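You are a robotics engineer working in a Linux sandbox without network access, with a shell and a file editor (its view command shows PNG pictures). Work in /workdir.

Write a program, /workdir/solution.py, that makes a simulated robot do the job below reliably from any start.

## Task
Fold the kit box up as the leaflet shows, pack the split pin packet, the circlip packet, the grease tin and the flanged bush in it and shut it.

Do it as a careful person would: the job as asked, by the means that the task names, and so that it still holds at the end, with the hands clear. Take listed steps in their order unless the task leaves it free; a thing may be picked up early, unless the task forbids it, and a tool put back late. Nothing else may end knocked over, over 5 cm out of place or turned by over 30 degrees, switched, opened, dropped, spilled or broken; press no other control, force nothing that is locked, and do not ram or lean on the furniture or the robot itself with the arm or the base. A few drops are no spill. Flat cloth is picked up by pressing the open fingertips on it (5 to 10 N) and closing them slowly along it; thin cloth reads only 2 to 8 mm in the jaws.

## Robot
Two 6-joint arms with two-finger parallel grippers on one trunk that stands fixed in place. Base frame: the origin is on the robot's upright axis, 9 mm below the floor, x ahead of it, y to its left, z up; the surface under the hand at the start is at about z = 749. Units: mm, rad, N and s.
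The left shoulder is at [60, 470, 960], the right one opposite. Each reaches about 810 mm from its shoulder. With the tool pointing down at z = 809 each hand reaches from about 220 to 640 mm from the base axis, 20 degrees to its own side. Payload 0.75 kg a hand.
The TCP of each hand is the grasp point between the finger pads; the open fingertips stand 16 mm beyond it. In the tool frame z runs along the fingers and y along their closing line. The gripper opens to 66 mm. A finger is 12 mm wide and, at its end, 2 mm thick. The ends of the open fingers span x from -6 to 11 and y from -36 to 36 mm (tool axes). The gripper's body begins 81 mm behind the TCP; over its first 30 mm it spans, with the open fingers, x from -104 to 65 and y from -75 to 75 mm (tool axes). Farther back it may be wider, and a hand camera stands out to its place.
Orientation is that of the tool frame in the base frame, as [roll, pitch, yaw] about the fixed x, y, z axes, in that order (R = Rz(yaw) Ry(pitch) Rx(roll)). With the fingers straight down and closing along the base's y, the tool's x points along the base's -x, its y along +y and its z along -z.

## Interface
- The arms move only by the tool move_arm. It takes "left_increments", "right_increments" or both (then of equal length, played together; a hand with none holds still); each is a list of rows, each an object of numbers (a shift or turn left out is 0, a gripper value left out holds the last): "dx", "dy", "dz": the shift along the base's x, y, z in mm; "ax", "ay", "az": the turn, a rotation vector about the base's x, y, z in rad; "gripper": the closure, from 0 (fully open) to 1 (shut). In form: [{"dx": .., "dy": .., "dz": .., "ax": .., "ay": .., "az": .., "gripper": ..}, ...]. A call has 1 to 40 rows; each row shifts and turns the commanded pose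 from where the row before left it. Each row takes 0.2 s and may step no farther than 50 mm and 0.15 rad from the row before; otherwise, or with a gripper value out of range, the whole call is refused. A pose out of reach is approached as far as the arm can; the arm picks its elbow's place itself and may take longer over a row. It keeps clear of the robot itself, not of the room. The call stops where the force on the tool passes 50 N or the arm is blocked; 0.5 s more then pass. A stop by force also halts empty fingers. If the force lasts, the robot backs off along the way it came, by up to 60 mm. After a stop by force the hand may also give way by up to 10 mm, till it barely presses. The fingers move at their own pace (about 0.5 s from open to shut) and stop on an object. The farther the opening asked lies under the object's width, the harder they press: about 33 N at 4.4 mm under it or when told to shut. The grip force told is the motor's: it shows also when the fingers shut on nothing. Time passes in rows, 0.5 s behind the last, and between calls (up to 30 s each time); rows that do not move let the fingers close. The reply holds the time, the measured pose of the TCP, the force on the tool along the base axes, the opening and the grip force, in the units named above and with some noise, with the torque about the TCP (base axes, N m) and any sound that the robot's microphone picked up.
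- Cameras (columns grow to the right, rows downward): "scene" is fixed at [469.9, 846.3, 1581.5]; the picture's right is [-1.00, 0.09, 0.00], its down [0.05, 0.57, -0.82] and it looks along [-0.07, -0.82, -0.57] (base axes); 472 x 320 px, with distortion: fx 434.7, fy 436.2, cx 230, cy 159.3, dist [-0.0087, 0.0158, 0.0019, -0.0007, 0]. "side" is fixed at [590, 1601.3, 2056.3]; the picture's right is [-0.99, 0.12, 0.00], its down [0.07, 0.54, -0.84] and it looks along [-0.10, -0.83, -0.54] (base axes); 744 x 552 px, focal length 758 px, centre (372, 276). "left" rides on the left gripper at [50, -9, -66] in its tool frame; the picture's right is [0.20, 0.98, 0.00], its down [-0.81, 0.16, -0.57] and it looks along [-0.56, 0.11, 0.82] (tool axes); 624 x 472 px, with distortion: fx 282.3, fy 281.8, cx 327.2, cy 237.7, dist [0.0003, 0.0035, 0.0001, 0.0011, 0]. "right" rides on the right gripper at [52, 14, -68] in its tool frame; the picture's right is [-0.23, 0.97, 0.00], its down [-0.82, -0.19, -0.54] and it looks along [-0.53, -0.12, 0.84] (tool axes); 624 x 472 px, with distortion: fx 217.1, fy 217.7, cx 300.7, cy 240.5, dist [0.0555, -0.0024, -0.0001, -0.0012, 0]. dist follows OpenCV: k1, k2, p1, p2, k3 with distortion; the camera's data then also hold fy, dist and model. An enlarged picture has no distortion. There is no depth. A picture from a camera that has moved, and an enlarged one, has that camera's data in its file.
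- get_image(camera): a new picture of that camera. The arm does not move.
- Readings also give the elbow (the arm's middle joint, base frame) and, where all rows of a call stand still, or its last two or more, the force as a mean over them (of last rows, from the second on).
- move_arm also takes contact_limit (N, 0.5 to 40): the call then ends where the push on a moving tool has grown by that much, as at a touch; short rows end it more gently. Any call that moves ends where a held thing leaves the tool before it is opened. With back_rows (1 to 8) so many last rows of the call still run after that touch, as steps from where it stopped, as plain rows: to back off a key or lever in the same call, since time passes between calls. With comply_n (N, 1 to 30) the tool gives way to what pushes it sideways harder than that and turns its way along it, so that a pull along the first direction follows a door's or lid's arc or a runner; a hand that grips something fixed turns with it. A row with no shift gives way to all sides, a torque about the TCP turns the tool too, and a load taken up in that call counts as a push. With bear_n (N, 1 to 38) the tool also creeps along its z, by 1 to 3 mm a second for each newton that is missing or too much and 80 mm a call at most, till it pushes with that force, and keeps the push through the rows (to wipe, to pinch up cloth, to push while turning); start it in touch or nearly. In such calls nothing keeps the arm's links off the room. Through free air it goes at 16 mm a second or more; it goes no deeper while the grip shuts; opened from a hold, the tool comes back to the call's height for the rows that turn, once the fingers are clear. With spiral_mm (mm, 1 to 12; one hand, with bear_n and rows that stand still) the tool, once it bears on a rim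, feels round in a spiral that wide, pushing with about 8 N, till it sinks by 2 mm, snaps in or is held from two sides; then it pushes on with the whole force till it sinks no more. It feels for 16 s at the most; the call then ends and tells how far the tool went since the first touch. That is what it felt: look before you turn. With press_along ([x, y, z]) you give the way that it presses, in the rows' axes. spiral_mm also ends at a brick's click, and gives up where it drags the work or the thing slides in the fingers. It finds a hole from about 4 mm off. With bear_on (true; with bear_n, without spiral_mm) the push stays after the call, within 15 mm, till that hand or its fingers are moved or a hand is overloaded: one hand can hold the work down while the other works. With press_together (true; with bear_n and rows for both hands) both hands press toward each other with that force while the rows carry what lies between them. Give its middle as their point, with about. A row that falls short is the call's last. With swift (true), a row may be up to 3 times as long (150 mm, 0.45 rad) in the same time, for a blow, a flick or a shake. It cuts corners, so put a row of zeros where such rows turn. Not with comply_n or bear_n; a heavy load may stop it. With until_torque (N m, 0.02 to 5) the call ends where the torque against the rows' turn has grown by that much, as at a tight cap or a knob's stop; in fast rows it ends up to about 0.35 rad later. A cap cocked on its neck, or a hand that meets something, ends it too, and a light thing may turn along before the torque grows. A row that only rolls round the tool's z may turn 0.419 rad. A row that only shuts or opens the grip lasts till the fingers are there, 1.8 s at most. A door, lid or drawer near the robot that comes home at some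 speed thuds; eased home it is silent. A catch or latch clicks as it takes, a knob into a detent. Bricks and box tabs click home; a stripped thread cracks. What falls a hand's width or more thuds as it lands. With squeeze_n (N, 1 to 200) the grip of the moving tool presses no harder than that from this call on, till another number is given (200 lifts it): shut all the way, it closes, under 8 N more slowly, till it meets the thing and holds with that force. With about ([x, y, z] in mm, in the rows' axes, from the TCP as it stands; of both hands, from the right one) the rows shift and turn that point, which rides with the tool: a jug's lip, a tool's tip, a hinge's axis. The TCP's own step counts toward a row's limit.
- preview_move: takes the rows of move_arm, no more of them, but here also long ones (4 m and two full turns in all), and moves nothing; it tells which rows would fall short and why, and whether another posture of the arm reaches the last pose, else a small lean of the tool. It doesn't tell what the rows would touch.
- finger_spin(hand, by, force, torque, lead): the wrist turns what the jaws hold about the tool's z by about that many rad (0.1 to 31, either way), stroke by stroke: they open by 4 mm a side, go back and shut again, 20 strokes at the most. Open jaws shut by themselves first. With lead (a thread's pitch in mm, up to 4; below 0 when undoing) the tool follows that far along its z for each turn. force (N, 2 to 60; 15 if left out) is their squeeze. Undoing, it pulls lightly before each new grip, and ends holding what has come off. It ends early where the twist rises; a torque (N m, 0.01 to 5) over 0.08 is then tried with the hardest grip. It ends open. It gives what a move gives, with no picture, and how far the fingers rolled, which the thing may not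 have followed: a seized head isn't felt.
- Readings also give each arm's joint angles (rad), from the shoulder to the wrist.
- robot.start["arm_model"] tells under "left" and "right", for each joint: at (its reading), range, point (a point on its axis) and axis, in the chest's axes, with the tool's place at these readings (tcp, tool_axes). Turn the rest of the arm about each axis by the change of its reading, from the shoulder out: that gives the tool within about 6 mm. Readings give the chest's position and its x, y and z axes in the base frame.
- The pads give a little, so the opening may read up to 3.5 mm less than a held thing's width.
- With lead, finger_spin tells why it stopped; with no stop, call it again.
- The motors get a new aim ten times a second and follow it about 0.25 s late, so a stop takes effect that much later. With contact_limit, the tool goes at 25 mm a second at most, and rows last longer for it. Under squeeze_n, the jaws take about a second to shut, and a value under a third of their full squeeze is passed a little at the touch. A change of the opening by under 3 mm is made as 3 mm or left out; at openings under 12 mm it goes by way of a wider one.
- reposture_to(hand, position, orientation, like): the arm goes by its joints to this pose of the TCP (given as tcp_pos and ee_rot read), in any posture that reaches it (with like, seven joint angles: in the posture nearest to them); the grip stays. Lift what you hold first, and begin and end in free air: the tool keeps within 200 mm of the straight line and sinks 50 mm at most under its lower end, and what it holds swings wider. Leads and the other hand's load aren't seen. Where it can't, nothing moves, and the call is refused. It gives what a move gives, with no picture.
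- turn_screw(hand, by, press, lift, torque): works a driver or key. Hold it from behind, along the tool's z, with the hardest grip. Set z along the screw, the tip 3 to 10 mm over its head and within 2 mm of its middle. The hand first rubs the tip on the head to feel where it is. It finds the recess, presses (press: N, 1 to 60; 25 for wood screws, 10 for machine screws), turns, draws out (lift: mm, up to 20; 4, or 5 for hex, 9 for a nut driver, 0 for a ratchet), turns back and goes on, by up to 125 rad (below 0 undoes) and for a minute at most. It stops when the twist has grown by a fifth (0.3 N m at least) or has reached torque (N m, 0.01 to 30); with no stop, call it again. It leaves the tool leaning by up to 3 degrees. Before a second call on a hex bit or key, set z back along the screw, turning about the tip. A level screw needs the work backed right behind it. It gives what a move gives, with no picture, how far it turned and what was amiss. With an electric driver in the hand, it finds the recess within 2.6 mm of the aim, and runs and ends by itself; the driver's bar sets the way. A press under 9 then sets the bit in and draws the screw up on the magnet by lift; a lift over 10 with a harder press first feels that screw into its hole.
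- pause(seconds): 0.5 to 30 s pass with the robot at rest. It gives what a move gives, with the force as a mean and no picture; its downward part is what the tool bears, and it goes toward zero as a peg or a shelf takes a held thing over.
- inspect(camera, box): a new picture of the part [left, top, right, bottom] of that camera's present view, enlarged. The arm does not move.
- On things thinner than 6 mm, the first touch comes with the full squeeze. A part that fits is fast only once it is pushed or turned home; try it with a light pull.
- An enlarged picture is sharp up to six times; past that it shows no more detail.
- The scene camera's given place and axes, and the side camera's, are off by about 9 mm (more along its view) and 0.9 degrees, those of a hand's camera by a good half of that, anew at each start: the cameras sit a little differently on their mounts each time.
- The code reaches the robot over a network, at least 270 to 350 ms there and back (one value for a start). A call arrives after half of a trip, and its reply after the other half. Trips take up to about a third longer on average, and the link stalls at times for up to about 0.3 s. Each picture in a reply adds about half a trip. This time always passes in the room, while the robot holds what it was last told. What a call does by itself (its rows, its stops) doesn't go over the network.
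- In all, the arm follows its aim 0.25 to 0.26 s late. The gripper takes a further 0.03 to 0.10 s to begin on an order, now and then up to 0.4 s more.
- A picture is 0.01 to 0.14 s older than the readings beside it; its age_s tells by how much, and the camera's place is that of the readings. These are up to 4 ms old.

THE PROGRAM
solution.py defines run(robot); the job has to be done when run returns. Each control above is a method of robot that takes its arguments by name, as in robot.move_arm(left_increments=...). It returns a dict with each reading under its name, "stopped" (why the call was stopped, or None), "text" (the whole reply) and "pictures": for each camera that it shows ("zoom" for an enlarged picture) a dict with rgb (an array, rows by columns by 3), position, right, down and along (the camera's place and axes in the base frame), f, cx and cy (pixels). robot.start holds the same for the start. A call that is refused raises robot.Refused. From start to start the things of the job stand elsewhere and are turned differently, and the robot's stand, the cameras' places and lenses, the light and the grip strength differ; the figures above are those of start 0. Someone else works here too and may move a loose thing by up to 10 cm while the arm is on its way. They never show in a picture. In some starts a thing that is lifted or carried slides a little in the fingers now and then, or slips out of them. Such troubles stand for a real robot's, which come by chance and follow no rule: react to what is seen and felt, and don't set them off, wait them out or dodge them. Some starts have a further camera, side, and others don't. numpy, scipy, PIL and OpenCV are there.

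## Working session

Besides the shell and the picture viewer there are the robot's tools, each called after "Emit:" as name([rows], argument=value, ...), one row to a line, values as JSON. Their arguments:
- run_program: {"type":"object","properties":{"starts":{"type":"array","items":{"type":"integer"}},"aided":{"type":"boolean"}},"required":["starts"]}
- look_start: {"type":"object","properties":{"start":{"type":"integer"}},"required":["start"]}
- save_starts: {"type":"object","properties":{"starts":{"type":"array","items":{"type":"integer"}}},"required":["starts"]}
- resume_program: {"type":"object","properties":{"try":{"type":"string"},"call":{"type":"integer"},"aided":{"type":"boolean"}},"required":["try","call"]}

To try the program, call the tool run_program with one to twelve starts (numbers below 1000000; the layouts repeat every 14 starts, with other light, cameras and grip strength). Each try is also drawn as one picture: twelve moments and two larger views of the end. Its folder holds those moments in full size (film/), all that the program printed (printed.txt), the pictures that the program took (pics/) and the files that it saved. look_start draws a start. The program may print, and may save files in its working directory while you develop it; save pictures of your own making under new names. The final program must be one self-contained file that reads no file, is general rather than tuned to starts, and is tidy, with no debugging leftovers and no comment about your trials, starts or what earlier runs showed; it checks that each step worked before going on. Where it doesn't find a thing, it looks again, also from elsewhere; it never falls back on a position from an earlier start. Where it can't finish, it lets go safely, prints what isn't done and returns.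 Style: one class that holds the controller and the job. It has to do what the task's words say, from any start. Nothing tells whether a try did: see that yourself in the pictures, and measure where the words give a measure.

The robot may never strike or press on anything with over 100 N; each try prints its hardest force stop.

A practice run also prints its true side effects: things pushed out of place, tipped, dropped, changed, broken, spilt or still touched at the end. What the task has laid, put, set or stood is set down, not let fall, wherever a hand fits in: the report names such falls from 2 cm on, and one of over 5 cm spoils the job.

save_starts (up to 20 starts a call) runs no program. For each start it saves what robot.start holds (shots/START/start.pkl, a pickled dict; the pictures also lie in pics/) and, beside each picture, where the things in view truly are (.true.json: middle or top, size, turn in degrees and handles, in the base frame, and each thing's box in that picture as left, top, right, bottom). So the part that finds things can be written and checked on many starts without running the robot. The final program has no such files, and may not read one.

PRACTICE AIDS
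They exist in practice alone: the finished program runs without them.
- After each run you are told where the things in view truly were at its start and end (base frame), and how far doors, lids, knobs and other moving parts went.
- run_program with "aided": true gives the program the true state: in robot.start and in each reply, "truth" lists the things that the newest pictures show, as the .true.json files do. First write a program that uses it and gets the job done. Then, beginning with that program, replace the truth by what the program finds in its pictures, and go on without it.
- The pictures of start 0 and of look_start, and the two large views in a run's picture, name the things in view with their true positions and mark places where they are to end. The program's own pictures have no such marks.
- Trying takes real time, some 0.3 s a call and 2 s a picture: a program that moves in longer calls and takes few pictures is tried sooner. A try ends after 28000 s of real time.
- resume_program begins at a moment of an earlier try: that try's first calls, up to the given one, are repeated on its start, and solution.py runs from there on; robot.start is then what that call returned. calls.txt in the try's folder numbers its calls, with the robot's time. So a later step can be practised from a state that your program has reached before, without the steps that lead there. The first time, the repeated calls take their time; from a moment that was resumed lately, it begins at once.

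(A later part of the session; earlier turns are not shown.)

Emit:
run_program(starts=[239,237,252,253,254,255,256,257,258,259,260,262], aided=true)

```text
start 239: the program ran to its end; ended at 2137 s after 992 calls; force stops 0; side effects: none; picture: runs/109_start239/film.png
truly, at the start (base frame, mm): kit box middle [300.0, -205.0, 748.0], turned -140.0 degrees; split pin packet middle [506.0, 13.0, 759.0], turned 25.0 degrees; kit box inside top [301.0, -207.0, 749.0], turned -140.0 degrees; circlip packet middle [454.0, -49.0, 759.0], turned 122.0 degrees; grease tin middle [459.0, 66.0, 759.0], turned -58.0 degrees; flanged bush middle [370.0, 21.0, 758.0], turned 106.0 degrees; kit box left front ear middle [334.0, -50.0, 748.0], turned to -0.0 degrees (shut 90.0, open 0.0); kit box back wall middle [362.0, -279.0, 748.0], turned to -0.0 degrees (shut 90.0, open 0.0); service kit tray middle [453.0, 21.0, 753.0], turned -146.0 degrees; kit box left back ear middle [458.0, -198.0, 748.0], turned to 0.0 degrees (shut 90.0, open 0.0); kit box left side middle [397.0, -124.0, 748.0], turned to 0.0 degrees (shut 90.0, open 0.0); kit box lid middle [420.0, -349.0, 748.0], turned to 0.0 degrees (shut 90.0, open 0.0); kit box left lid wing middle [511.0, -277.0, 748.0], turned to 0.0 degrees (shut 90.0, open 0.0); kit box right back ear middle [265.0, -359.0, 748.0], turned to 0.0 degrees (shut 90.0, open 0.0); kit box inner wall middle [203.0, -89.0, 748.0], turned to -0.0 degrees (shut 90.0, open 0.0); kit box wall top middle [220.0, -110.0, 748.0], turned to -0.0 degrees (shut 90.0, open 0.0)
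truly, at the end (base frame, mm): kit box middle [318.0, -204.0, 748.0], turned -134.0 degrees; split pin packet middle [287.0, -250.0, 758.0], turned 142.0 degrees; kit box inside top [319.0, -205.0, 749.0], turned -134.0 degrees; circlip packet middle [363.0, -175.0, 759.0], turned 136.0 degrees; grease tin middle [304.0, -193.0, 758.0], turned 42.0 degrees; flanged bush middle [340.0, -229.0, 758.0], turned 42.0 degrees; kit box right back ear middle [316.0, -305.0, 773.0], turned to 89.4 degrees (shut 90.0, open 0.0); kit box back wall middle [370.0, -254.0, 772.0], turned to 87.4 degrees (shut 90.0, open 0.0); kit box right lid wing middle [255.0, -276.0, 779.0], turned to 97.1 degrees (shut 90.0, open 0.0); kit box lid middle [323.0, -209.0, 797.0], turned to 92.0 degrees (shut 90.0, open 0.0); kit box right side middle [248.0, -278.0, 772.0], turned to 89.2 degrees (shut 90.0, open 0.0); kit box left back ear middle [418.0, -197.0, 773.0], turned to 89.4 degrees (shut 90.0, open 0.0); kit box wall top middle [268.0, -157.0, 797.0], turned to 86.6 degrees (shut 90.0, open 0.0); kit box lid flap middle [274.0, -163.0, 778.0], turned to 87.6 degrees (shut 90.0, open 0.0); kit box inner wall middle [271.0, -160.0, 773.0], turned to 92.5 degrees (shut 90.0, open 0.0); kit box left lid wing middle [386.0, -138.0, 779.0], turned to 98.0 degrees (shut 90.0, open 0.0)
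truly, parts that move: kit box left front ear turns from 90 (shut) to 0 (open) degrees: -0 at the start, -13.3 to 136.3 on the way, 89.6 at the end; kit box back wall turns from 90 (shut) to 0 (open) degrees: -0 at the start, -1.1 to 90.5 on the way, 87.4 at the end; kit box left back ear turns from 90 (shut) to 0 (open) degrees: 0 at the start, -13.6 to 137.8 on the way, 89.4 at the end; kit box left side turns from 90 (shut) to 0 (open) degrees: 0 at the start, 0 to 142.5 on the way, 89.2 at the end; kit box lid turns from 90 (shut) to 0 (open) degrees: 0 at the start, -0.9 to 92 on the way, 92 at the end; kit box left lid wing turns from 90 (shut) to 0 (open) degrees: 0 at the start, 0 to 172 on the way, 98 at the end; kit box right back ear turns from 90 (shut) to 0 (open) degrees: 0 at the start, -14.9 to 137.5 on the way, 89.4 at the end; kit box inner wall turns from 90 (shut) to 0 (open) degrees: -0 at the start, -0.1 to 112.1 on the way, 92.5 at the end
fold the right side: the card would meet the platform
fold the right side: the card would meet the platform
DONE {'Rbe': 89, 'back': 87, 'Rw': 97, 'lid': 92, 'Rs': 89, 'Lbe': 89, 'top': 87, 'Rfe': 90, 'flap': 88, 'inner': 92}

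start 237: the program ran to its end; ended at 1838 s after 815 calls; force stops 0; side effects: circlip packet was let fall 4 cm into its place; picture: runs/109_start237/film.png
truly, at the start (base frame, mm): kit box middle [362.0, -285.0, 732.0], turned -101.0 degrees; split pin packet middle [444.0, 26.0, 744.0], turned -66.0 degrees; kit box inside top [364.0, -285.0, 733.0], turned -101.0 degrees; circlip packet middle [462.0, -73.0, 743.0], turned 149.0 degrees; grease tin middle [371.0, 33.0, 743.0], turned -152.0 degrees; flanged bush middle [349.0, -57.0, 743.0], turned -143.0 degrees; kit box back wall middle [457.0, -304.0, 732.0], turned to -0.0 degrees (shut 90.0, open 0.0); kit box front wall middle [268.0, -265.0, 732.0], turned to -0.0 degrees (shut 90.0, open 0.0); kit box left side middle [387.0, -161.0, 732.0], turned to 0.0 degrees (shut 90.0, open 0.0); service kit tray middle [405.0, -4.0, 737.0], turned -95.0 degrees; kit box wall top middle [241.0, -260.0, 732.0], turned to -0.0 degrees (shut 90.0, open 0.0); kit box left back ear middle [481.0, -180.0, 732.0], turned to 0.0 degrees (shut 90.0, open 0.0); kit box left front ear middle [292.0, -142.0, 732.0], turned to -0.0 degrees (shut 90.0, open 0.0); kit box right side middle [337.0, -408.0, 732.0], turned to 0.0 degrees (shut 90.0, open 0.0); kit box inner wall middle [214.0, -254.0, 732.0], turned to -0.0 degrees (shut 90.0, open 0.0); kit box right back ear middle [431.0, -427.0, 732.0], turned to 0.0 degrees (shut 90.0, open 0.0)
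truly, at the end (base frame, mm): kit box middle [383.0, -295.0, 732.0], turned -95.0 degrees; split pin packet middle [390.0, -256.0, 743.0], turned -11.0 degrees; kit box inside top [385.0, -295.0, 733.0], turned -95.0 degrees; circlip packet middle [421.0, -225.0, 754.0], turned 84.0 degrees; grease tin middle [364.0, -297.0, 742.0], turned -17.0 degrees; flanged bush middle [414.0, -302.0, 742.0], turned 81.0 degrees; kit box lid flap middle [600.0, -315.0, 863.0], turned to 45.8 degrees (shut 90.0, open 0.0); kit box right lid wing middle [528.0, -402.0, 819.0], turned to 99.7 degrees (shut 90.0, open 0.0); kit box lid middle [546.0, -310.0, 803.0], turned to -0.2 degrees (shut 90.0, open 0.0); kit box wall top middle [315.0, -289.0, 780.0], turned to 93.6 degrees (shut 90.0, open 0.0); kit box left lid wing middle [545.0, -216.0, 819.0], turned to 100.9 degrees (shut 90.0, open 0.0); kit box right back ear middle [447.0, -375.0, 756.0], turned to 85.5 degrees (shut 90.0, open 0.0); kit box right side middle [374.0, -396.0, 756.0], turned to 89.6 degrees (shut 90.0, open 0.0); kit box inner wall middle [319.0, -289.0, 756.0], turned to 85.5 degrees (shut 90.0, open 0.0); kit box back wall middle [474.0, -303.0, 747.0], turned to 38.0 degrees (shut 90.0, open 0.0); kit box front wall middle [312.0, -288.0, 756.0], turned to 89.4 degrees (shut 90.0, open 0.0)
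truly, parts that move: kit box back wall turns from 90 (shut) to 0 (open) degrees: -0 at the start, -0.9 to 55.7 on the way, 38 at the end; kit box front wall turns from 90 (shut) to 0 (open) degrees: -0 at the start, -0.2 to 90.5 on the way, 89.4 at the end; kit box left side turns from 90 (shut) to 0 (open) degrees: 0 at the start, 0 to 147 on the way, 91.3 at the end; kit box wall top turns from 90 (shut) to 0 (open) degrees: -0 at the start, -0.2 to 97.7 on the way, 93.6 at the end; kit box left back ear turns from 90 (shut) to 0 (open) degrees: 0 at the start, -24.9 to 137.7 on the way, 87.6 at the end; kit box left front ear turns from 90 (shut) to 0 (open) degrees: -0 at the start, -24.6 to 135.4 on the way, 89.6 at the end; kit box right side turns from 90 (shut) to 0 (open) degrees: 0 at the start, 0 to 145.3 on the way, 89.6 at the end; kit box inner wall turns from 90 (shut) to 0 (open) degrees: -0 at the start, -0.2 to 114 on the way, 85.5 at the end
pack part 4 of 4: the right hand has no hold
pack part 4 of 4: no part is to be seen
pack part 4 of 4: no part is to be seen
ERROR SystemError('enough') [('run', 8), ('go', 129), ('work', 1310), ('begin', 127)]

start 252: the program ran to its end; ended at 1555 s after 712 calls; force stops 0; side effects: none; picture: runs/109_start252/film.png
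truly, at the start (base frame, mm): kit box middle [269.0, -138.0, 750.0], turned -136.0 degrees; split pin packet middle [563.0, -13.0, 761.0], turned -57.0 degrees; kit box inside top [270.0, -139.0, 752.0], turned -136.0 degrees; circlip packet middle [510.0, -68.0, 761.0], turned -140.0 degrees; grease tin middle [493.0, 52.0, 761.0], turned -48.0 degrees; flanged bush middle [419.0, 29.0, 762.0], turned 90.0 degrees; kit box left front ear middle [292.0, 20.0, 750.0], turned to -0.0 degrees (shut 90.0, open 0.0); kit box left side middle [360.0, -51.0, 750.0], turned to 0.0 degrees (shut 90.0, open 0.0); service kit tray middle [506.0, 17.0, 755.0], turned -134.0 degrees; kit box front wall middle [202.0, -68.0, 750.0], turned to -0.0 degrees (shut 90.0, open 0.0); kit box wall top middle [183.0, -48.0, 750.0], turned to -0.0 degrees (shut 90.0, open 0.0); kit box inner wall middle [164.0, -29.0, 750.0], turned to -0.0 degrees (shut 90.0, open 0.0); kit box back wall middle [336.0, -207.0, 750.0], turned to -0.0 degrees (shut 90.0, open 0.0); kit box left back ear middle [426.0, -120.0, 750.0], turned to 0.0 degrees (shut 90.0, open 0.0); kit box lid middle [399.0, -273.0, 750.0], turned to 0.0 degrees (shut 90.0, open 0.0); kit box right back ear middle [244.0, -294.0, 750.0], turned to 0.0 degrees (shut 90.0, open 0.0)
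truly, at the end (base frame, mm): kit box middle [305.0, -141.0, 750.0], turned -140.0 degrees; split pin packet middle [359.0, -125.0, 760.0], turned -44.0 degrees; kit box inside top [306.0, -143.0, 752.0], turned -140.0 degrees; circlip packet middle [265.0, -180.0, 760.0], turned -44.0 degrees; grease tin middle [293.0, -125.0, 760.0], turned 21.0 degrees; flanged bush middle [327.0, -169.0, 761.0], turned -37.0 degrees; kit box right back ear middle [293.0, -241.0, 775.0], turned to 89.4 degrees (shut 90.0, open 0.0); kit box back wall middle [352.0, -197.0, 775.0], turned to 87.4 degrees (shut 90.0, open 0.0); kit box right lid wing middle [235.0, -206.0, 781.0], turned to 97.0 degrees (shut 90.0, open 0.0); kit box leaflet middle [430.0, -636.0, 881.0], turned -147.0 degrees; kit box lid middle [310.0, -147.0, 799.0], turned to 92.2 degrees (shut 90.0, open 0.0); kit box right side middle [228.0, -207.0, 775.0], turned to 89.6 degrees (shut 90.0, open 0.0); kit box left back ear middle [406.0, -145.0, 775.0], turned to 89.4 degrees (shut 90.0, open 0.0); kit box wall top middle [261.0, -89.0, 799.0], turned to 93.3 degrees (shut 90.0, open 0.0); kit box left lid wing middle [379.0, -84.0, 781.0], turned to 99.8 degrees (shut 90.0, open 0.0); kit box lid flap middle [266.0, -95.0, 780.0], turned to 87.3 degrees (shut 90.0, open 0.0)
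truly, parts that move: kit box left front ear turns from 90 (shut) to 0 (open) degrees: -0 at the start, -22.5 to 135 on the way, 89.6 at the end; kit box left side turns from 90 (shut) to 0 (open) degrees: 0 at the start, 0 to 146.2 on the way, 89.6 at the end; kit box front wall turns from 90 (shut) to 0 (open) degrees: -0 at the start, -1 to 91.3 on the way, 89.4 at the end; kit box wall top turns from 90 (shut) to 0 (open) degrees: -0 at the start, -0.1 to 97.6 on the way, 93.3 at the end; kit box inner wall turns from 90 (shut) to 0 (open) degrees: -0 at the start, -0.2 to 117.8 on the way, 85.9 at the end; kit box back wall turns from 90 (shut) to 0 (open) degrees: -0 at the start, -0.7 to 90.5 on the way, 87.4 at the end; kit box left back ear turns from 90 (shut) to 0 (open) degrees: 0 at the start, -22.7 to 137.9 on the way, 89.4 at the end; kit box lid turns from 90 (shut) to 0 (open) degrees: 0 at the start, -1.3 to 92.2 on the way, 92.2 at the end
DONE {'Rbe': 89, 'back': 87, 'Rw': 97, 'lid': 92, 'Rs': 90, 'Lbe': 89, 'top': 93, 'Rfe': 90, 'Lw': 100, 'flap': 87}

start 253: the program ran to its end; ended at 1648 s after 747 calls; force stops 0; side effects: none; picture: runs/109_start253/film.png
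truly, at the start (base frame, mm): kit box middle [300.0, -205.0, 748.0], turned -140.0 degrees; split pin packet middle [506.0, 13.0, 759.0], turned 25.0 degrees; kit box inside top [301.0, -207.0, 749.0], turned -140.0 degrees; circlip packet middle [454.0, -49.0, 759.0], turned 122.0 degrees; grease tin middle [459.0, 66.0, 759.0], turned -58.0 degrees; flanged bush middle [370.0, 21.0, 758.0], turned 106.0 degrees; kit box left front ear middle [334.0, -50.0, 748.0], turned to -0.0 degrees (shut 90.0, open 0.0); service kit tray middle [453.0, 21.0, 753.0], turned -146.0 degrees; kit box back wall middle [362.0, -279.0, 748.0], turned to -0.0 degrees (shut 90.0, open 0.0); kit box left back ear middle [458.0, -198.0, 748.0], turned to 0.0 degrees (shut 90.0, open 0.0); kit box left side middle [397.0, -124.0, 748.0], turned to 0.0 degrees (shut 90.0, open 0.0); kit box lid middle [420.0, -349.0, 748.0], turned to 0.0 degrees (shut 90.0, open 0.0); kit box right back ear middle [265.0, -360.0, 748.0], turned to 0.0 degrees (shut 90.0, open 0.0); kit box right side middle [203.0, -286.0, 748.0], turned to 0.0 degrees (shut 90.0, open 0.0); kit box inner wall middle [203.0, -89.0, 748.0], turned to -0.0 degrees (shut 90.0, open 0.0); kit box front wall middle [238.0, -131.0, 748.0], turned to -0.0 degrees (shut 90.0, open 0.0)
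truly, at the end (base frame, mm): kit box middle [326.0, -183.0, 748.0], turned -142.0 degrees; split pin packet middle [292.0, -225.0, 758.0], turned 134.0 degrees; kit box inside top [327.0, -185.0, 749.0], turned -142.0 degrees; circlip packet middle [373.0, -160.0, 759.0], turned 127.0 degrees; grease tin middle [310.0, -163.0, 758.0], turned 20.0 degrees; flanged bush middle [346.0, -210.0, 758.0], turned 22.0 degrees; kit box right back ear middle [310.0, -283.0, 773.0], turned to 89.4 degrees (shut 90.0, open 0.0); kit box back wall middle [371.0, -240.0, 772.0], turned to 87.4 degrees (shut 90.0, open 0.0); kit box lid middle [330.0, -189.0, 797.0], turned to 92.4 degrees (shut 90.0, open 0.0); kit box right lid wing middle [254.0, -245.0, 778.0], turned to 95.3 degrees (shut 90.0, open 0.0); kit box right side middle [246.0, -246.0, 772.0], turned to 89.2 degrees (shut 90.0, open 0.0); kit box left back ear middle [427.0, -191.0, 773.0], turned to 89.4 degrees (shut 90.0, open 0.0); kit box wall top middle [284.0, -129.0, 797.0], turned to 88.2 degrees (shut 90.0, open 0.0); kit box leaflet middle [356.0, -685.0, 879.0], turned -156.0 degrees; kit box lid flap middle [289.0, -136.0, 777.0], turned to 87.2 degrees (shut 90.0, open 0.0); kit box left lid wing middle [403.0, -128.0, 779.0], turned to 98.3 degrees (shut 90.0, open 0.0)
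truly, parts that move: kit box left front ear turns from 90 (shut) to 0 (open) degrees: -0 at the start, -13.7 to 135.6 on the way, 89.6 at the end; kit box back wall turns from 90 (shut) to 0 (open) degrees: -0 at the start, -0.6 to 90.5 on the way, 87.4 at the end; kit box left back ear turns from 90 (shut) to 0 (open) degrees: 0 at the start, -13.9 to 137.6 on the way, 89.4 at the end; kit box left side turns from 90 (shut) to 0 (open) degrees: 0 at the start, 0 to 142.6 on the way, 89.2 at the end; kit box lid turns from 90 (shut) to 0 (open) degrees: 0 at the start, -0.9 to 92.4 on the way, 92.4 at the end; kit box right back ear turns from 90 (shut) to 0 (open) degrees: 0 at the start, -25.8 to 137.4 on the way, 89.4 at the end; kit box right side turns from 90 (shut) to 0 (open) degrees: 0 at the start, 0 to 147 on the way, 89.2 at the end; kit box inner wall turns from 90 (shut) to 0 (open) degrees: -0 at the start, -0 to 110.6 on the way, 90.9 at the end
pack part 2 of 4: the right hand has no hold
DONE {'Rbe': 89, 'back': 87, 'lid': 92, 'Rw': 95, 'Rs': 89, 'Lbe': 89, 'top': 88, 'Rfe': 90, 'flap': 87}

start 254: the program ran to its end; ended at 1626 s after 766 calls; force stops 0; side effects: none; picture: runs/109_start254/film.png
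truly, at the start (base frame, mm): kit box middle [290.0, -85.0, 749.0], turned -145.0 degrees; split pin packet middle [536.0, 150.0, 761.0], turned 52.0 degrees; kit box inside top [291.0, -86.0, 751.0], turned -145.0 degrees; circlip packet middle [494.0, 91.0, 761.0], turned -48.0 degrees; grease tin middle [477.0, 223.0, 760.0], turned 92.0 degrees; flanged bush middle [405.0, 114.0, 760.0], turned 146.0 degrees; kit box left side middle [393.0, -12.0, 749.0], turned to 0.0 degrees (shut 90.0, open 0.0); service kit tray middle [470.0, 144.0, 754.0], turned -133.0 degrees; kit box back wall middle [345.0, -164.0, 749.0], turned to -0.0 degrees (shut 90.0, open 0.0); kit box left back ear middle [448.0, -91.0, 749.0], turned to 0.0 degrees (shut 90.0, open 0.0); kit box front wall middle [234.0, -6.0, 749.0], turned to -0.0 degrees (shut 90.0, open 0.0); kit box left front ear middle [337.0, 67.0, 749.0], turned to -0.0 degrees (shut 90.0, open 0.0); kit box wall top middle [218.0, 17.0, 749.0], turned to -0.0 degrees (shut 90.0, open 0.0); kit box inner wall middle [202.0, 39.0, 749.0], turned to -0.0 degrees (shut 90.0, open 0.0); kit box lid middle [397.0, -238.0, 749.0], turned to -0.0 degrees (shut 90.0, open 0.0); kit box right side middle [186.0, -157.0, 749.0], turned to 0.0 degrees (shut 90.0, open 0.0)
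truly, at the end (base frame, mm): kit box middle [328.0, -101.0, 749.0], turned -146.0 degrees; split pin packet middle [286.0, -132.0, 760.0], turned -54.0 degrees; kit box inside top [329.0, -102.0, 751.0], turned -146.0 degrees; circlip packet middle [378.0, -75.0, 760.0], turned -50.0 degrees; grease tin middle [349.0, -134.0, 760.0], turned -90.0 degrees; flanged bush middle [315.0, -82.0, 760.0], turned -136.0 degrees; kit box right back ear middle [304.0, -199.0, 774.0], turned to 89.4 degrees (shut 90.0, open 0.0); kit box back wall middle [368.0, -161.0, 774.0], turned to 87.6 degrees (shut 90.0, open 0.0); kit box leaflet middle [565.0, -568.0, 880.0], turned -135.0 degrees; kit box right lid wing middle [252.0, -157.0, 778.0], turned to 99.4 degrees (shut 90.0, open 0.0); kit box right side middle [243.0, -157.0, 774.0], turned to 89.6 degrees (shut 90.0, open 0.0); service kit tray middle [470.0, 144.0, 754.0], turned -133.0 degrees; kit box lid middle [332.0, -107.0, 796.0], turned to 94.5 degrees (shut 90.0, open 0.0); kit box left back ear middle [427.0, -117.0, 774.0], turned to 89.4 degrees (shut 90.0, open 0.0); kit box left front ear middle [350.0, -4.0, 774.0], turned to 89.6 degrees (shut 90.0, open 0.0); kit box wall top middle [290.0, -44.0, 798.0], turned to 92.4 degrees (shut 90.0, open 0.0)
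truly, parts that move: kit box left side turns from 90 (shut) to 0 (open) degrees: 0 at the start, 0 to 146.4 on the way, 89.6 at the end; kit box back wall turns from 90 (shut) to 0 (open) degrees: -0 at the start, -0.8 to 90.5 on the way, 87.6 at the end; kit box left back ear turns from 90 (shut) to 0 (open) degrees: 0 at the start, -23.3 to 137.6 on the way, 89.4 at the end; kit box front wall turns from 90 (shut) to 0 (open) degrees: -0 at the start, -0.5 to 91 on the way, 89.4 at the end; kit box left front ear turns from 90 (shut) to 0 (open) degrees: -0 at the start, -23 to 138.2 on the way, 89.6 at the end; kit box wall top turns from 90 (shut) to 0 (open) degrees: -0 at the start, -0.1 to 97.2 on the way, 92.4 at the end; kit box inner wall turns from 90 (shut) to 0 (open) degrees: -0 at the start, -0.1 to 118.5 on the way, 86.7 at the end; kit box lid turns from 90 (shut) to 0 (open) degrees: -0 at the start, -0.2 to 94.5 on the way, 94.5 at the end
pack part 2 of 4: the left hand has no hold
DONE {'Rbe': 89, 'back': 88, 'Rw': 99, 'Rs': 90, 'lid': 94, 'Lbe': 89, 'Lfe': 90, 'Rfe': 90, 'top': 92}

start 255: the program ran to its end; ended at 1740 s after 801 calls; force stops 0; side effects: none; picture: runs/109_start255/film.png
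truly, at the start (base frame, mm): kit box middle [308.0, -150.0, 736.0], turned -95.0 degrees; split pin packet middle [407.0, 177.0, 747.0], turned 70.0 degrees; kit box inside top [309.0, -150.0, 737.0], turned -95.0 degrees; circlip packet middle [417.0, 73.0, 747.0], turned -16.0 degrees; grease tin middle [333.0, 55.0, 747.0], turned -41.0 degrees; flanged bush middle [296.0, 137.0, 747.0], turned 53.0 degrees; service kit tray middle [354.0, 123.0, 741.0], turned -80.0 degrees; kit box left side middle [318.0, -24.0, 736.0], turned to 0.0 degrees (shut 90.0, open 0.0); kit box left back ear middle [413.0, -32.0, 736.0], turned to 0.0 degrees (shut 90.0, open 0.0); kit box left front ear middle [221.0, -16.0, 736.0], turned to -0.0 degrees (shut 90.0, open 0.0); kit box back wall middle [404.0, -158.0, 736.0], turned to -0.0 degrees (shut 90.0, open 0.0); kit box front wall middle [212.0, -142.0, 736.0], turned to -0.0 degrees (shut 90.0, open 0.0); kit box left lid wing middle [507.0, -50.0, 736.0], turned to 0.0 degrees (shut 90.0, open 0.0); kit box wall top middle [184.0, -140.0, 736.0], turned to -0.0 degrees (shut 90.0, open 0.0); kit box right side middle [297.0, -276.0, 736.0], turned to 0.0 degrees (shut 90.0, open 0.0); kit box right back ear middle [393.0, -283.0, 736.0], turned to 0.0 degrees (shut 90.0, open 0.0)
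truly, at the end (base frame, mm): kit box middle [326.0, -116.0, 736.0], turned -155.0 degrees; split pin packet middle [281.0, -147.0, 746.0], turned 109.0 degrees; kit box inside top [327.0, -118.0, 737.0], turned -155.0 degrees; circlip packet middle [373.0, -90.0, 746.0], turned 115.0 degrees; grease tin middle [316.0, -99.0, 746.0], turned 21.0 degrees; flanged bush middle [342.0, -149.0, 746.0], turned -102.0 degrees; kit box right back ear middle [289.0, -210.0, 761.0], turned to 89.4 degrees (shut 90.0, open 0.0); kit box back wall middle [358.0, -182.0, 760.0], turned to 87.5 degrees (shut 90.0, open 0.0); kit box lid middle [329.0, -123.0, 784.0], turned to 93.1 degrees (shut 90.0, open 0.0); kit box right lid wing middle [243.0, -161.0, 766.0], turned to 98.9 degrees (shut 90.0, open 0.0); kit box left back ear middle [423.0, -146.0, 761.0], turned to 89.4 degrees (shut 90.0, open 0.0); kit box right side middle [234.0, -160.0, 760.0], turned to 89.3 degrees (shut 90.0, open 0.0); kit box left lid wing middle [413.0, -80.0, 766.0], turned to 100.2 degrees (shut 90.0, open 0.0); kit box wall top middle [297.0, -54.0, 785.0], turned to 88.4 degrees (shut 90.0, open 0.0); kit box left side middle [418.0, -73.0, 760.0], turned to 89.3 degrees (shut 90.0, open 0.0); kit box right front ear middle [231.0, -86.0, 761.0], turned to 89.6 degrees (shut 90.0, open 0.0)
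truly, parts that move: kit box left side turns from 90 (shut) to 0 (open) degrees: 0 at the start, 0 to 141.7 on the way, 89.3 at the end; kit box left back ear turns from 90 (shut) to 0 (open) degrees: 0 at the start, -11.9 to 137.7 on the way, 89.4 at the end; kit box left front ear turns from 90 (shut) to 0 (open) degrees: -0 at the start, -11.7 to 136.1 on the way, 89.6 at the end; kit box back wall turns from 90 (shut) to 0 (open) degrees: -0 at the start, -0.4 to 90.5 on the way, 87.5 at the end; kit box front wall turns from 90 (shut) to 0 (open) degrees: -0 at the start, -0.4 to 91.6 on the way, 89.4 at the end; kit box left lid wing turns from 90 (shut) to 0 (open) degrees: 0 at the start, 0 to 172 on the way, 100.2 at the end; kit box wall top turns from 90 (shut) to 0 (open) degrees: -0 at the start, -0.1 to 97.3 on the way, 88.4 at the end; kit box right side turns from 90 (shut) to 0 (open) degrees: 0 at the start, 0 to 147.4 on the way, 89.3 at the end
DONE {'Rbe': 89, 'back': 88, 'lid': 93, 'Rw': 99, 'Lbe': 89, 'Rs': 89, 'Lw': 100, 'top': 88, 'Ls': 89, 'Rfe': 90}

start 256: the program ran to its end; ended at 1665 s after 789 calls; force stops 1, the hardest at 57 N; side effects: none; picture: runs/109_start256/film.png
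truly, at the start (base frame, mm): kit box middle [301.0, -158.0, 740.0], turned -121.0 degrees; split pin packet middle [557.0, 77.0, 751.0], turned 38.0 degrees; kit box inside top [303.0, -159.0, 741.0], turned -121.0 degrees; circlip packet middle [501.0, 16.0, 751.0], turned -132.0 degrees; grease tin middle [454.0, 165.0, 751.0], turned 116.0 degrees; flanged bush middle [426.0, 80.0, 752.0], turned -53.0 degrees; kit box back wall middle [383.0, -209.0, 740.0], turned to -0.0 degrees (shut 90.0, open 0.0); kit box left back ear middle [449.0, -101.0, 740.0], turned to 0.0 degrees (shut 90.0, open 0.0); kit box left side middle [367.0, -51.0, 740.0], turned to 0.0 degrees (shut 90.0, open 0.0); kit box lid middle [461.0, -256.0, 740.0], turned to 0.0 degrees (shut 90.0, open 0.0); kit box left lid wing middle [524.0, -159.0, 740.0], turned to 0.0 degrees (shut 90.0, open 0.0); service kit tray middle [481.0, 81.0, 745.0], turned -135.0 degrees; kit box right back ear middle [317.0, -316.0, 740.0], turned to 0.0 degrees (shut 90.0, open 0.0); kit box front wall middle [219.0, -108.0, 740.0], turned to -0.0 degrees (shut 90.0, open 0.0); kit box right side middle [235.0, -266.0, 740.0], turned to 0.0 degrees (shut 90.0, open 0.0); kit box right lid wing middle [403.0, -356.0, 740.0], turned to 0.0 degrees (shut 90.0, open 0.0)
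truly, at the end (base frame, mm): kit box middle [312.0, -114.0, 740.0], turned -155.0 degrees; split pin packet middle [265.0, -139.0, 750.0], turned -68.0 degrees; kit box inside top [313.0, -115.0, 741.0], turned -155.0 degrees; circlip packet middle [361.0, -92.0, 750.0], turned 120.0 degrees; grease tin middle [326.0, -141.0, 750.0], turned 5.0 degrees; flanged bush middle [302.0, -92.0, 751.0], turned 58.0 degrees; kit box right back ear middle [274.0, -207.0, 765.0], turned to 89.4 degrees (shut 90.0, open 0.0); kit box back wall middle [343.0, -180.0, 764.0], turned to 87.4 degrees (shut 90.0, open 0.0); kit box lid middle [315.0, -120.0, 789.0], turned to 92.1 degrees (shut 90.0, open 0.0); kit box leaflet middle [545.0, -606.0, 871.0], turned -139.0 degrees; kit box left back ear middle [409.0, -145.0, 765.0], turned to 89.4 degrees (shut 90.0, open 0.0); kit box right lid wing middle [228.0, -157.0, 771.0], turned to 98.3 degrees (shut 90.0, open 0.0); kit box right side middle [220.0, -157.0, 764.0], turned to 89.2 degrees (shut 90.0, open 0.0); kit box left lid wing middle [399.0, -78.0, 771.0], turned to 99.3 degrees (shut 90.0, open 0.0); service kit tray middle [482.0, 81.0, 745.0], turned -135.0 degrees; kit box left side middle [405.0, -71.0, 764.0], turned to 89.2 degrees (shut 90.0, open 0.0)
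truly, parts that move: kit box back wall turns from 90 (shut) to 0 (open) degrees: -0 at the start, -0.8 to 90.5 on the way, 87.4 at the end; kit box left back ear turns from 90 (shut) to 0 (open) degrees: 0 at the start, -22.4 to 138.5 on the way, 89.4 at the end; kit box left side turns from 90 (shut) to 0 (open) degrees: 0 at the start, 0 to 145.9 on the way, 89.2 at the end; kit box lid turns from 90 (shut) to 0 (open) degrees: 0 at the start, -1.3 to 92.1 on the way, 92.1 at the end; kit box left lid wing turns from 90 (shut) to 0 (open) degrees: 0 at the start, 0 to 172 on the way, 99.3 at the end; kit box right back ear turns from 90 (shut) to 0 (open) degrees: 0 at the start, -26.4 to 135.6 on the way, 89.4 at the end; kit box front wall turns from 90 (shut) to 0 (open) degrees: -0 at the start, -10.2 to 90.5 on the way, 89.4 at the end; kit box right side turns from 90 (shut) to 0 (open) degrees: 0 at the start, 0 to 147.2 on the way, 89.2 at the end
fold the right back ear: a move was stopped in row 1 (right hand): the force on the tool passed its limit at 57 N
DONE {'Rbe': 89, 'back': 87, 'lid': 92, 'Lbe': 89, 'Rw': 98, 'Rs': 89, 'Lw': 99, 'Ls': 89}

start 257: the program ran to its end; ended at 1584 s after 718 calls; force stops 0; side effects: none; picture: runs/109_start257/film.png
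truly, at the start (base frame, mm): kit box middle [402.0, -77.0, 745.0], turned -121.0 degrees; split pin packet middle [548.0, 155.0, 755.0], turned -171.0 degrees; kit box inside top [403.0, -78.0, 746.0], turned -121.0 degrees; circlip packet middle [515.0, 92.0, 755.0], turned -79.0 degrees; grease tin middle [466.0, 188.0, 755.0], turned -158.0 degrees; flanged bush middle [432.0, 129.0, 756.0], turned -48.0 degrees; kit box front wall middle [319.0, -27.0, 745.0], turned to -0.0 degrees (shut 90.0, open 0.0); kit box wall top middle [295.0, -13.0, 745.0], turned to -0.0 degrees (shut 90.0, open 0.0); kit box right side middle [336.0, -185.0, 745.0], turned to 0.0 degrees (shut 90.0, open 0.0); kit box right front ear middle [253.0, -135.0, 745.0], turned to -0.0 degrees (shut 90.0, open 0.0); kit box inner wall middle [272.0, 1.0, 745.0], turned to -0.0 degrees (shut 90.0, open 0.0); kit box back wall middle [484.0, -127.0, 745.0], turned to -0.0 degrees (shut 90.0, open 0.0); kit box right back ear middle [418.0, -235.0, 745.0], turned to 0.0 degrees (shut 90.0, open 0.0); kit box left side middle [467.0, 30.0, 745.0], turned to 0.0 degrees (shut 90.0, open 0.0); kit box left front ear middle [384.0, 81.0, 745.0], turned to -0.0 degrees (shut 90.0, open 0.0); service kit tray middle [492.0, 156.0, 750.0], turned -121.0 degrees
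truly, at the end (base frame, mm): kit box middle [308.0, -96.0, 745.0], turned -149.0 degrees; split pin packet middle [273.0, -143.0, 755.0], turned 121.0 degrees; kit box inside top [309.0, -97.0, 746.0], turned -149.0 degrees; circlip packet middle [359.0, -73.0, 755.0], turned -53.0 degrees; grease tin middle [324.0, -121.0, 755.0], turned 69.0 degrees; flanged bush middle [297.0, -77.0, 756.0], turned 15.0 degrees; kit box right back ear middle [280.0, -193.0, 770.0], turned to 89.4 degrees (shut 90.0, open 0.0); kit box back wall middle [346.0, -158.0, 769.0], turned to 87.4 degrees (shut 90.0, open 0.0); kit box right lid wing middle [230.0, -148.0, 776.0], turned to 99.0 degrees (shut 90.0, open 0.0); kit box lid middle [312.0, -102.0, 795.0], turned to 91.7 degrees (shut 90.0, open 0.0); service kit tray middle [492.0, 156.0, 750.0], turned -121.0 degrees; kit box right side middle [221.0, -148.0, 769.0], turned to 89.1 degrees (shut 90.0, open 0.0); kit box left back ear middle [407.0, -116.0, 770.0], turned to 89.4 degrees (shut 90.0, open 0.0); kit box leaflet middle [681.0, -495.0, 876.0], turned -123.0 degrees; kit box left front ear middle [335.0, 0.0, 770.0], turned to 89.6 degrees (shut 90.0, open 0.0); kit box left lid wing middle [391.0, -50.0, 776.0], turned to 99.1 degrees (shut 90.0, open 0.0)
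truly, parts that move: kit box front wall turns from 90 (shut) to 0 (open) degrees: -0 at the start, -1.2 to 91.5 on the way, 89.4 at the end; kit box wall top turns from 90 (shut) to 0 (open) degrees: -0 at the start, -0 to 97.4 on the way, 86.8 at the end; kit box right side turns from 90 (shut) to 0 (open) degrees: 0 at the start, 0 to 148.1 on the way, 89.1 at the end; kit box right front ear turns from 90 (shut) to 0 (open) degrees: -0 at the start, -27.8 to 138.1 on the way, 89.6 at the end; kit box inner wall turns from 90 (shut) to 0 (open) degrees: -0 at the start, -0 to 112 on the way, 92.4 at the end; kit box back wall turns from 90 (shut) to 0 (open) degrees: -0 at the start, -0.2 to 90.1 on the way, 87.4 at the end; kit box right back ear turns from 90 (shut) to 0 (open) degrees: 0 at the start, -27.8 to 137.3 on the way, 89.4 at the end; kit box left side turns from 90 (shut) to 0 (open) degrees: 0 at the start, 0 to 146 on the way, 89.1 at the end
DONE {'Rbe': 89, 'back': 87, 'Rw': 99, 'lid': 92, 'Rs': 89, 'Lbe': 89, 'Lfe': 90, 'Lw': 99}

start 258: the program ran to its end; ended at 1689 s after 734 calls; force stops 0; side effects: none; picture: runs/109_start258/film.png
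truly, at the start (base frame, mm): kit box middle [302.0, -199.0, 747.0], turned -142.0 degrees; split pin packet middle [549.0, 12.0, 758.0], turned 42.0 degrees; kit box inside top [303.0, -200.0, 748.0], turned -142.0 degrees; circlip packet middle [476.0, -65.0, 758.0], turned 83.0 degrees; grease tin middle [420.0, 16.0, 758.0], turned 122.0 degrees; flanged bush middle [469.0, 54.0, 758.0], turned 75.0 degrees; kit box left back ear middle [461.0, -197.0, 747.0], turned to 0.0 degrees (shut 90.0, open 0.0); kit box left side middle [402.0, -121.0, 747.0], turned to 0.0 degrees (shut 90.0, open 0.0); kit box back wall middle [361.0, -275.0, 747.0], turned to -0.0 degrees (shut 90.0, open 0.0); kit box left lid wing middle [510.0, -278.0, 747.0], turned to 0.0 degrees (shut 90.0, open 0.0); kit box lid middle [417.0, -347.0, 747.0], turned to 0.0 degrees (shut 90.0, open 0.0); kit box left front ear middle [342.0, -44.0, 747.0], turned to -0.0 degrees (shut 90.0, open 0.0); service kit tray middle [469.0, 11.0, 752.0], turned -135.0 degrees; kit box front wall middle [243.0, -122.0, 747.0], turned to -0.0 degrees (shut 90.0, open 0.0); kit box right back ear middle [261.0, -351.0, 747.0], turned to 0.0 degrees (shut 90.0, open 0.0); kit box lid flap middle [470.0, -415.0, 747.0], turned to 0.0 degrees (shut 90.0, open 0.0)
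truly, at the end (base frame, mm): kit box middle [329.0, -214.0, 747.0], turned -130.0 degrees; split pin packet middle [305.0, -260.0, 757.0], turned 144.0 degrees; kit box inside top [331.0, -215.0, 748.0], turned -130.0 degrees; circlip packet middle [367.0, -177.0, 757.0], turned -34.0 degrees; grease tin middle [357.0, -234.0, 757.0], turned 3.0 degrees; flanged bush middle [312.0, -200.0, 757.0], turned 167.0 degrees; kit box right back ear middle [334.0, -315.0, 772.0], turned to 89.4 degrees (shut 90.0, open 0.0); kit box right lid wing middle [272.0, -288.0, 778.0], turned to 98.4 degrees (shut 90.0, open 0.0); kit box lid middle [335.0, -218.0, 796.0], turned to 92.7 degrees (shut 90.0, open 0.0); kit box back wall middle [385.0, -260.0, 772.0], turned to 87.5 degrees (shut 90.0, open 0.0); kit box right side middle [264.0, -292.0, 772.0], turned to 89.3 degrees (shut 90.0, open 0.0); kit box wall top middle [277.0, -170.0, 796.0], turned to 89.9 degrees (shut 90.0, open 0.0); kit box left back ear middle [430.0, -201.0, 772.0], turned to 89.4 degrees (shut 90.0, open 0.0); kit box lid flap middle [283.0, -175.0, 775.0], turned to 87.0 degrees (shut 90.0, open 0.0); kit box inner wall middle [280.0, -172.0, 772.0], turned to 89.3 degrees (shut 90.0, open 0.0); kit box front wall middle [274.0, -167.0, 772.0], turned to 89.4 degrees (shut 90.0, open 0.0)
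truly, parts that move: kit box left back ear turns from 90 (shut) to 0 (open) degrees: 0 at the start, -12.7 to 138.1 on the way, 89.4 at the end; kit box left side turns from 90 (shut) to 0 (open) degrees: 0 at the start, 0 to 142 on the way, 89.2 at the end; kit box back wall turns from 90 (shut) to 0 (open) degrees: -0 at the start, -0.5 to 90.5 on the way, 87.5 at the end; kit box left lid wing turns from 90 (shut) to 0 (open) degrees: 0 at the start, 0 to 172 on the way, 100.1 at the end; kit box lid turns from 90 (shut) to 0 (open) degrees: 0 at the start, -1.3 to 92.7 on the way, 92.7 at the end; kit box left front ear turns from 90 (shut) to 0 (open) degrees: -0 at the start, -12.4 to 135.2 on the way, 89.6 at the end; kit box front wall turns from 90 (shut) to 0 (open) degrees: -0 at the start, -0.8 to 90.5 on the way, 89.4 at the end; kit box right back ear turns from 90 (shut) to 0 (open) degrees: 0 at the start, -24.1 to 137.6 on the way, 89.4 at the end
DONE {'Rbe': 89, 'Rw': 98, 'lid': 93, 'back': 88, 'Rs': 89, 'top': 90, 'Lbe': 89, 'flap': 87, 'inner': 89, 'front': 89}

start 259: the program ran to its end; ended at 1695 s after 738 calls; force stops 0; side effects: none; picture: runs/109_start259/film.png
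truly, at the start (base frame, mm): kit box middle [355.0, -266.0, 735.0], turned -106.0 degrees; split pin packet middle [442.0, 47.0, 747.0], turned -49.0 degrees; kit box inside top [356.0, -266.0, 736.0], turned -106.0 degrees; circlip packet middle [422.0, -54.0, 746.0], turned -52.0 degrees; grease tin middle [349.0, 63.0, 746.0], turned 75.0 degrees; flanged bush middle [318.0, -21.0, 747.0], turned -143.0 degrees; service kit tray middle [393.0, 4.0, 740.0], turned -103.0 degrees; kit box right side middle [320.0, -387.0, 735.0], turned to 0.0 degrees (shut 90.0, open 0.0); kit box back wall middle [447.0, -292.0, 735.0], turned to -0.0 degrees (shut 90.0, open 0.0); kit box right back ear middle [413.0, -413.0, 735.0], turned to 0.0 degrees (shut 90.0, open 0.0); kit box front wall middle [262.0, -239.0, 735.0], turned to -0.0 degrees (shut 90.0, open 0.0); kit box right front ear middle [227.0, -360.0, 735.0], turned to -0.0 degrees (shut 90.0, open 0.0); kit box wall top middle [235.0, -232.0, 735.0], turned to -0.0 degrees (shut 90.0, open 0.0); kit box left front ear middle [295.0, -118.0, 735.0], turned to -0.0 degrees (shut 90.0, open 0.0); kit box lid middle [535.0, -317.0, 735.0], turned to 0.0 degrees (shut 90.0, open 0.0); kit box right lid wing middle [506.0, -429.0, 735.0], turned to 0.0 degrees (shut 90.0, open 0.0)
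truly, at the end (base frame, mm): kit box middle [332.0, -229.0, 735.0], turned -128.0 degrees; split pin packet middle [302.0, -275.0, 746.0], turned 133.0 degrees; kit box inside top [333.0, -230.0, 736.0], turned -128.0 degrees; circlip packet middle [368.0, -193.0, 745.0], turned -33.0 degrees; grease tin middle [314.0, -215.0, 745.0], turned 168.0 degrees; flanged bush middle [353.0, -251.0, 746.0], turned 147.0 degrees; kit box right back ear middle [340.0, -330.0, 760.0], turned to 89.4 degrees (shut 90.0, open 0.0); kit box right lid wing middle [277.0, -306.0, 767.0], turned to 99.2 degrees (shut 90.0, open 0.0); kit box lid middle [338.0, -234.0, 785.0], turned to 91.8 degrees (shut 90.0, open 0.0); kit box right side middle [269.0, -309.0, 760.0], turned to 89.2 degrees (shut 90.0, open 0.0); kit box back wall middle [389.0, -275.0, 760.0], turned to 87.4 degrees (shut 90.0, open 0.0); kit box wall top middle [278.0, -187.0, 784.0], turned to 89.8 degrees (shut 90.0, open 0.0); kit box right front ear middle [233.0, -244.0, 760.0], turned to 89.6 degrees (shut 90.0, open 0.0); kit box left back ear middle [432.0, -214.0, 760.0], turned to 89.4 degrees (shut 90.0, open 0.0); kit box lid flap middle [285.0, -192.0, 766.0], turned to 87.7 degrees (shut 90.0, open 0.0); kit box inner wall middle [281.0, -189.0, 760.0], turned to 89.4 degrees (shut 90.0, open 0.0)
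truly, parts that move: kit box right side turns from 90 (shut) to 0 (open) degrees: 0 at the start, 0 to 146.8 on the way, 89.2 at the end; kit box back wall turns from 90 (shut) to 0 (open) degrees: -0 at the start, -0.7 to 90.5 on the way, 87.4 at the end; kit box right back ear turns from 90 (shut) to 0 (open) degrees: 0 at the start, -24.8 to 138 on the way, 89.4 at the end; kit box front wall turns from 90 (shut) to 0 (open) degrees: -0 at the start, -0.6 to 91.8 on the way, 89.4 at the end; kit box right front ear turns from 90 (shut) to 0 (open) degrees: -0 at the start, -24.5 to 137 on the way, 89.6 at the end; kit box wall top turns from 90 (shut) to 0 (open) degrees: -0 at the start, -0.2 to 98.3 on the way, 89.8 at the end; kit box left front ear turns from 90 (shut) to 0 (open) degrees: -0 at the start, -15 to 135.6 on the way, 89.6 at the end; kit box lid turns from 90 (shut) to 0 (open) degrees: 0 at the start, -0.8 to 91.8 on the way, 91.8 at the end
DONE {'Rbe': 89, 'Rw': 99, 'lid': 92, 'Rs': 89, 'back': 87, 'top': 90, 'Rfe': 90, 'Lbe': 89, 'flap': 88, 'inner': 89}

start 260: the program ran to its end; ended at 1592 s after 726 calls; force stops 0; side effects: none; picture: runs/109_start260/film.png
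truly, at the start (base frame, mm): kit box middle [341.0, -181.0, 751.0], turned -128.0 degrees; split pin packet middle [534.0, 71.0, 762.0], turned -177.0 degrees; kit box inside top [343.0, -182.0, 752.0], turned -128.0 degrees; circlip packet middle [486.0, -7.0, 761.0], turned -80.0 degrees; grease tin middle [404.0, 54.0, 762.0], turned 139.0 degrees; flanged bush middle [476.0, 135.0, 761.0], turned -98.0 degrees; kit box front wall middle [266.0, -121.0, 751.0], turned to -0.0 degrees (shut 90.0, open 0.0); kit box wall top middle [244.0, -104.0, 751.0], turned to -0.0 degrees (shut 90.0, open 0.0); kit box left side middle [420.0, -82.0, 751.0], turned to 0.0 degrees (shut 90.0, open 0.0); kit box inner wall middle [223.0, -87.0, 751.0], turned to -0.0 degrees (shut 90.0, open 0.0); kit box left front ear middle [343.0, -22.0, 751.0], turned to -0.0 degrees (shut 90.0, open 0.0); kit box back wall middle [417.0, -241.0, 751.0], turned to -0.0 degrees (shut 90.0, open 0.0); kit box right side middle [263.0, -280.0, 751.0], turned to 0.0 degrees (shut 90.0, open 0.0); kit box right front ear middle [187.0, -219.0, 751.0], turned to -0.0 degrees (shut 90.0, open 0.0); service kit tray middle [479.0, 78.0, 756.0], turned -125.0 degrees; kit box left back ear middle [495.0, -142.0, 751.0], turned to 0.0 degrees (shut 90.0, open 0.0)
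truly, at the end (base frame, mm): kit box middle [326.0, -138.0, 751.0], turned -153.0 degrees; split pin packet middle [283.0, -172.0, 761.0], turned 117.0 degrees; kit box inside top [327.0, -139.0, 752.0], turned -153.0 degrees; circlip packet middle [373.0, -114.0, 761.0], turned -72.0 degrees; grease tin middle [339.0, -166.0, 761.0], turned 52.0 degrees; flanged bush middle [318.0, -121.0, 760.0], turned -35.0 degrees; kit box right back ear middle [292.0, -232.0, 775.0], turned to 89.4 degrees (shut 90.0, open 0.0); kit box back wall middle [360.0, -202.0, 775.0], turned to 87.5 degrees (shut 90.0, open 0.0); kit box lid middle [329.0, -144.0, 798.0], turned to 93.6 degrees (shut 90.0, open 0.0); kit box right lid wing middle [244.0, -185.0, 780.0], turned to 95.9 degrees (shut 90.0, open 0.0); kit box left back ear middle [424.0, -164.0, 775.0], turned to 89.4 degrees (shut 90.0, open 0.0); kit box right side middle [236.0, -184.0, 775.0], turned to 89.4 degrees (shut 90.0, open 0.0); kit box leaflet middle [617.0, -547.0, 882.0], turned -135.0 degrees; kit box left lid wing middle [411.0, -98.0, 780.0], turned to 100.2 degrees (shut 90.0, open 0.0); kit box wall top middle [295.0, -77.0, 800.0], turned to 88.6 degrees (shut 90.0, open 0.0); kit box left side middle [416.0, -91.0, 775.0], turned to 89.4 degrees (shut 90.0, open 0.0)
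truly, parts that move: kit box front wall turns from 90 (shut) to 0 (open) degrees: -0 at the start, -1.5 to 91.7 on the way, 89.4 at the end; kit box wall top turns from 90 (shut) to 0 (open) degrees: -0 at the start, -0.2 to 98.2 on the way, 88.6 at the end; kit box left side turns from 90 (shut) to 0 (open) degrees: 0 at the start, 0 to 147.9 on the way, 89.4 at the end; kit box inner wall turns from 90 (shut) to 0 (open) degrees: -0 at the start, -0 to 113.2 on the way, 90.5 at the end; kit box left front ear turns from 90 (shut) to 0 (open) degrees: -0 at the start, -27.8 to 134.2 on the way, 89.6 at the end; kit box back wall turns from 90 (shut) to 0 (open) degrees: -0 at the start, -0.4 to 90.5 on the way, 87.5 at the end; kit box right side turns from 90 (shut) to 0 (open) degrees: 0 at the start, 0 to 148.7 on the way, 89.4 at the end; kit box right front ear turns from 90 (shut) to 0 (open) degrees: -0 at the start, -29.2 to 137.9 on the way, 89.6 at the end
DONE {'Rbe': 89, 'back': 88, 'lid': 94, 'Rw': 96, 'Lbe': 89, 'Rs': 89, 'Lw': 100, 'top': 89, 'Ls': 89}

start 262: the program ran to its end; ended at 1600 s after 725 calls; force stops 0; side effects: none; picture: runs/109_start262/film.png
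truly, at the start (base frame, mm): kit box middle [372.0, -288.0, 734.0], turned -97.0 degrees; split pin packet middle [459.0, 75.0, 745.0], turned -105.0 degrees; kit box inside top [374.0, -288.0, 735.0], turned -97.0 degrees; circlip packet middle [419.0, -6.0, 746.0], turned 93.0 degrees; grease tin middle [335.0, 110.0, 745.0], turned 121.0 degrees; flanged bush middle [297.0, 26.0, 746.0], turned 98.0 degrees; kit box left side middle [388.0, -163.0, 734.0], turned to 0.0 degrees (shut 90.0, open 0.0); kit box left front ear middle [291.0, -151.0, 734.0], turned to -0.0 degrees (shut 90.0, open 0.0); kit box left back ear middle [483.0, -174.0, 734.0], turned to 0.0 degrees (shut 90.0, open 0.0); kit box front wall middle [277.0, -276.0, 734.0], turned to -0.0 degrees (shut 90.0, open 0.0); kit box wall top middle [249.0, -273.0, 734.0], turned to -0.0 degrees (shut 90.0, open 0.0); kit box back wall middle [468.0, -299.0, 734.0], turned to -0.0 degrees (shut 90.0, open 0.0); service kit tray middle [373.0, 54.0, 739.0], turned -100.0 degrees; kit box inner wall middle [222.0, -270.0, 734.0], turned to -0.0 degrees (shut 90.0, open 0.0); kit box left lid wing middle [575.0, -196.0, 734.0], turned to 0.0 degrees (shut 90.0, open 0.0); kit box right side middle [357.0, -413.0, 734.0], turned to 0.0 degrees (shut 90.0, open 0.0)
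truly, at the end (base frame, mm): kit box middle [315.0, -203.0, 734.0], turned -134.0 degrees; split pin packet middle [275.0, -244.0, 745.0], turned -45.0 degrees; kit box inside top [317.0, -204.0, 735.0], turned -134.0 degrees; circlip packet middle [358.0, -176.0, 745.0], turned -39.0 degrees; grease tin middle [300.0, -192.0, 744.0], turned 178.0 degrees; flanged bush middle [334.0, -226.0, 745.0], turned 5.0 degrees; kit box right back ear middle [312.0, -304.0, 759.0], turned to 89.4 degrees (shut 90.0, open 0.0); kit box back wall middle [367.0, -254.0, 759.0], turned to 87.4 degrees (shut 90.0, open 0.0); kit box lid middle [320.0, -208.0, 783.0], turned to 92.1 degrees (shut 90.0, open 0.0); kit box right lid wing middle [252.0, -273.0, 765.0], turned to 99.9 degrees (shut 90.0, open 0.0); kit box right side middle [244.0, -276.0, 759.0], turned to 89.7 degrees (shut 90.0, open 0.0); kit box left back ear middle [416.0, -198.0, 759.0], turned to 89.4 degrees (shut 90.0, open 0.0); kit box wall top middle [266.0, -155.0, 783.0], turned to 93.7 degrees (shut 90.0, open 0.0); kit box right front ear middle [216.0, -207.0, 759.0], turned to 89.6 degrees (shut 90.0, open 0.0); kit box lid flap middle [272.0, -161.0, 764.0], turned to 87.4 degrees (shut 90.0, open 0.0); kit box left lid wing middle [384.0, -139.0, 765.0], turned to 100.6 degrees (shut 90.0, open 0.0)
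truly, parts that move: kit box left side turns from 90 (shut) to 0 (open) degrees: 0 at the start, 0 to 146.2 on the way, 89.7 at the end; kit box left front ear turns from 90 (shut) to 0 (open) degrees: -0 at the start, -22.6 to 133.8 on the way, 89.6 at the end; kit box left back ear turns from 90 (shut) to 0 (open) degrees: 0 at the start, -22.8 to 137.3 on the way, 89.4 at the end; kit box front wall turns from 90 (shut) to 0 (open) degrees: -0 at the start, -0.3 to 91.8 on the way, 89.4 at the end; kit box wall top turns from 90 (shut) to 0 (open) degrees: -0 at the start, -0.1 to 98.2 on the way, 93.7 at the end; kit box back wall turns from 90 (shut) to 0 (open) degrees: -0 at the start, -0.5 to 90.5 on the way, 87.4 at the end; kit box inner wall turns from 90 (shut) to 0 (open) degrees: -0 at the start, -0 to 114.2 on the way, 85.5 at the end; kit box left lid wing turns from 90 (shut) to 0 (open) degrees: 0 at the start, 0 to 172 on the way, 100.6 at the end
DONE {'Rbe': 89, 'back': 87, 'lid': 92, 'Rw': 100, 'Rs': 90, 'Lbe': 89, 'top': 94, 'Rfe': 90, 'flap': 87, 'Lw': 101}
```

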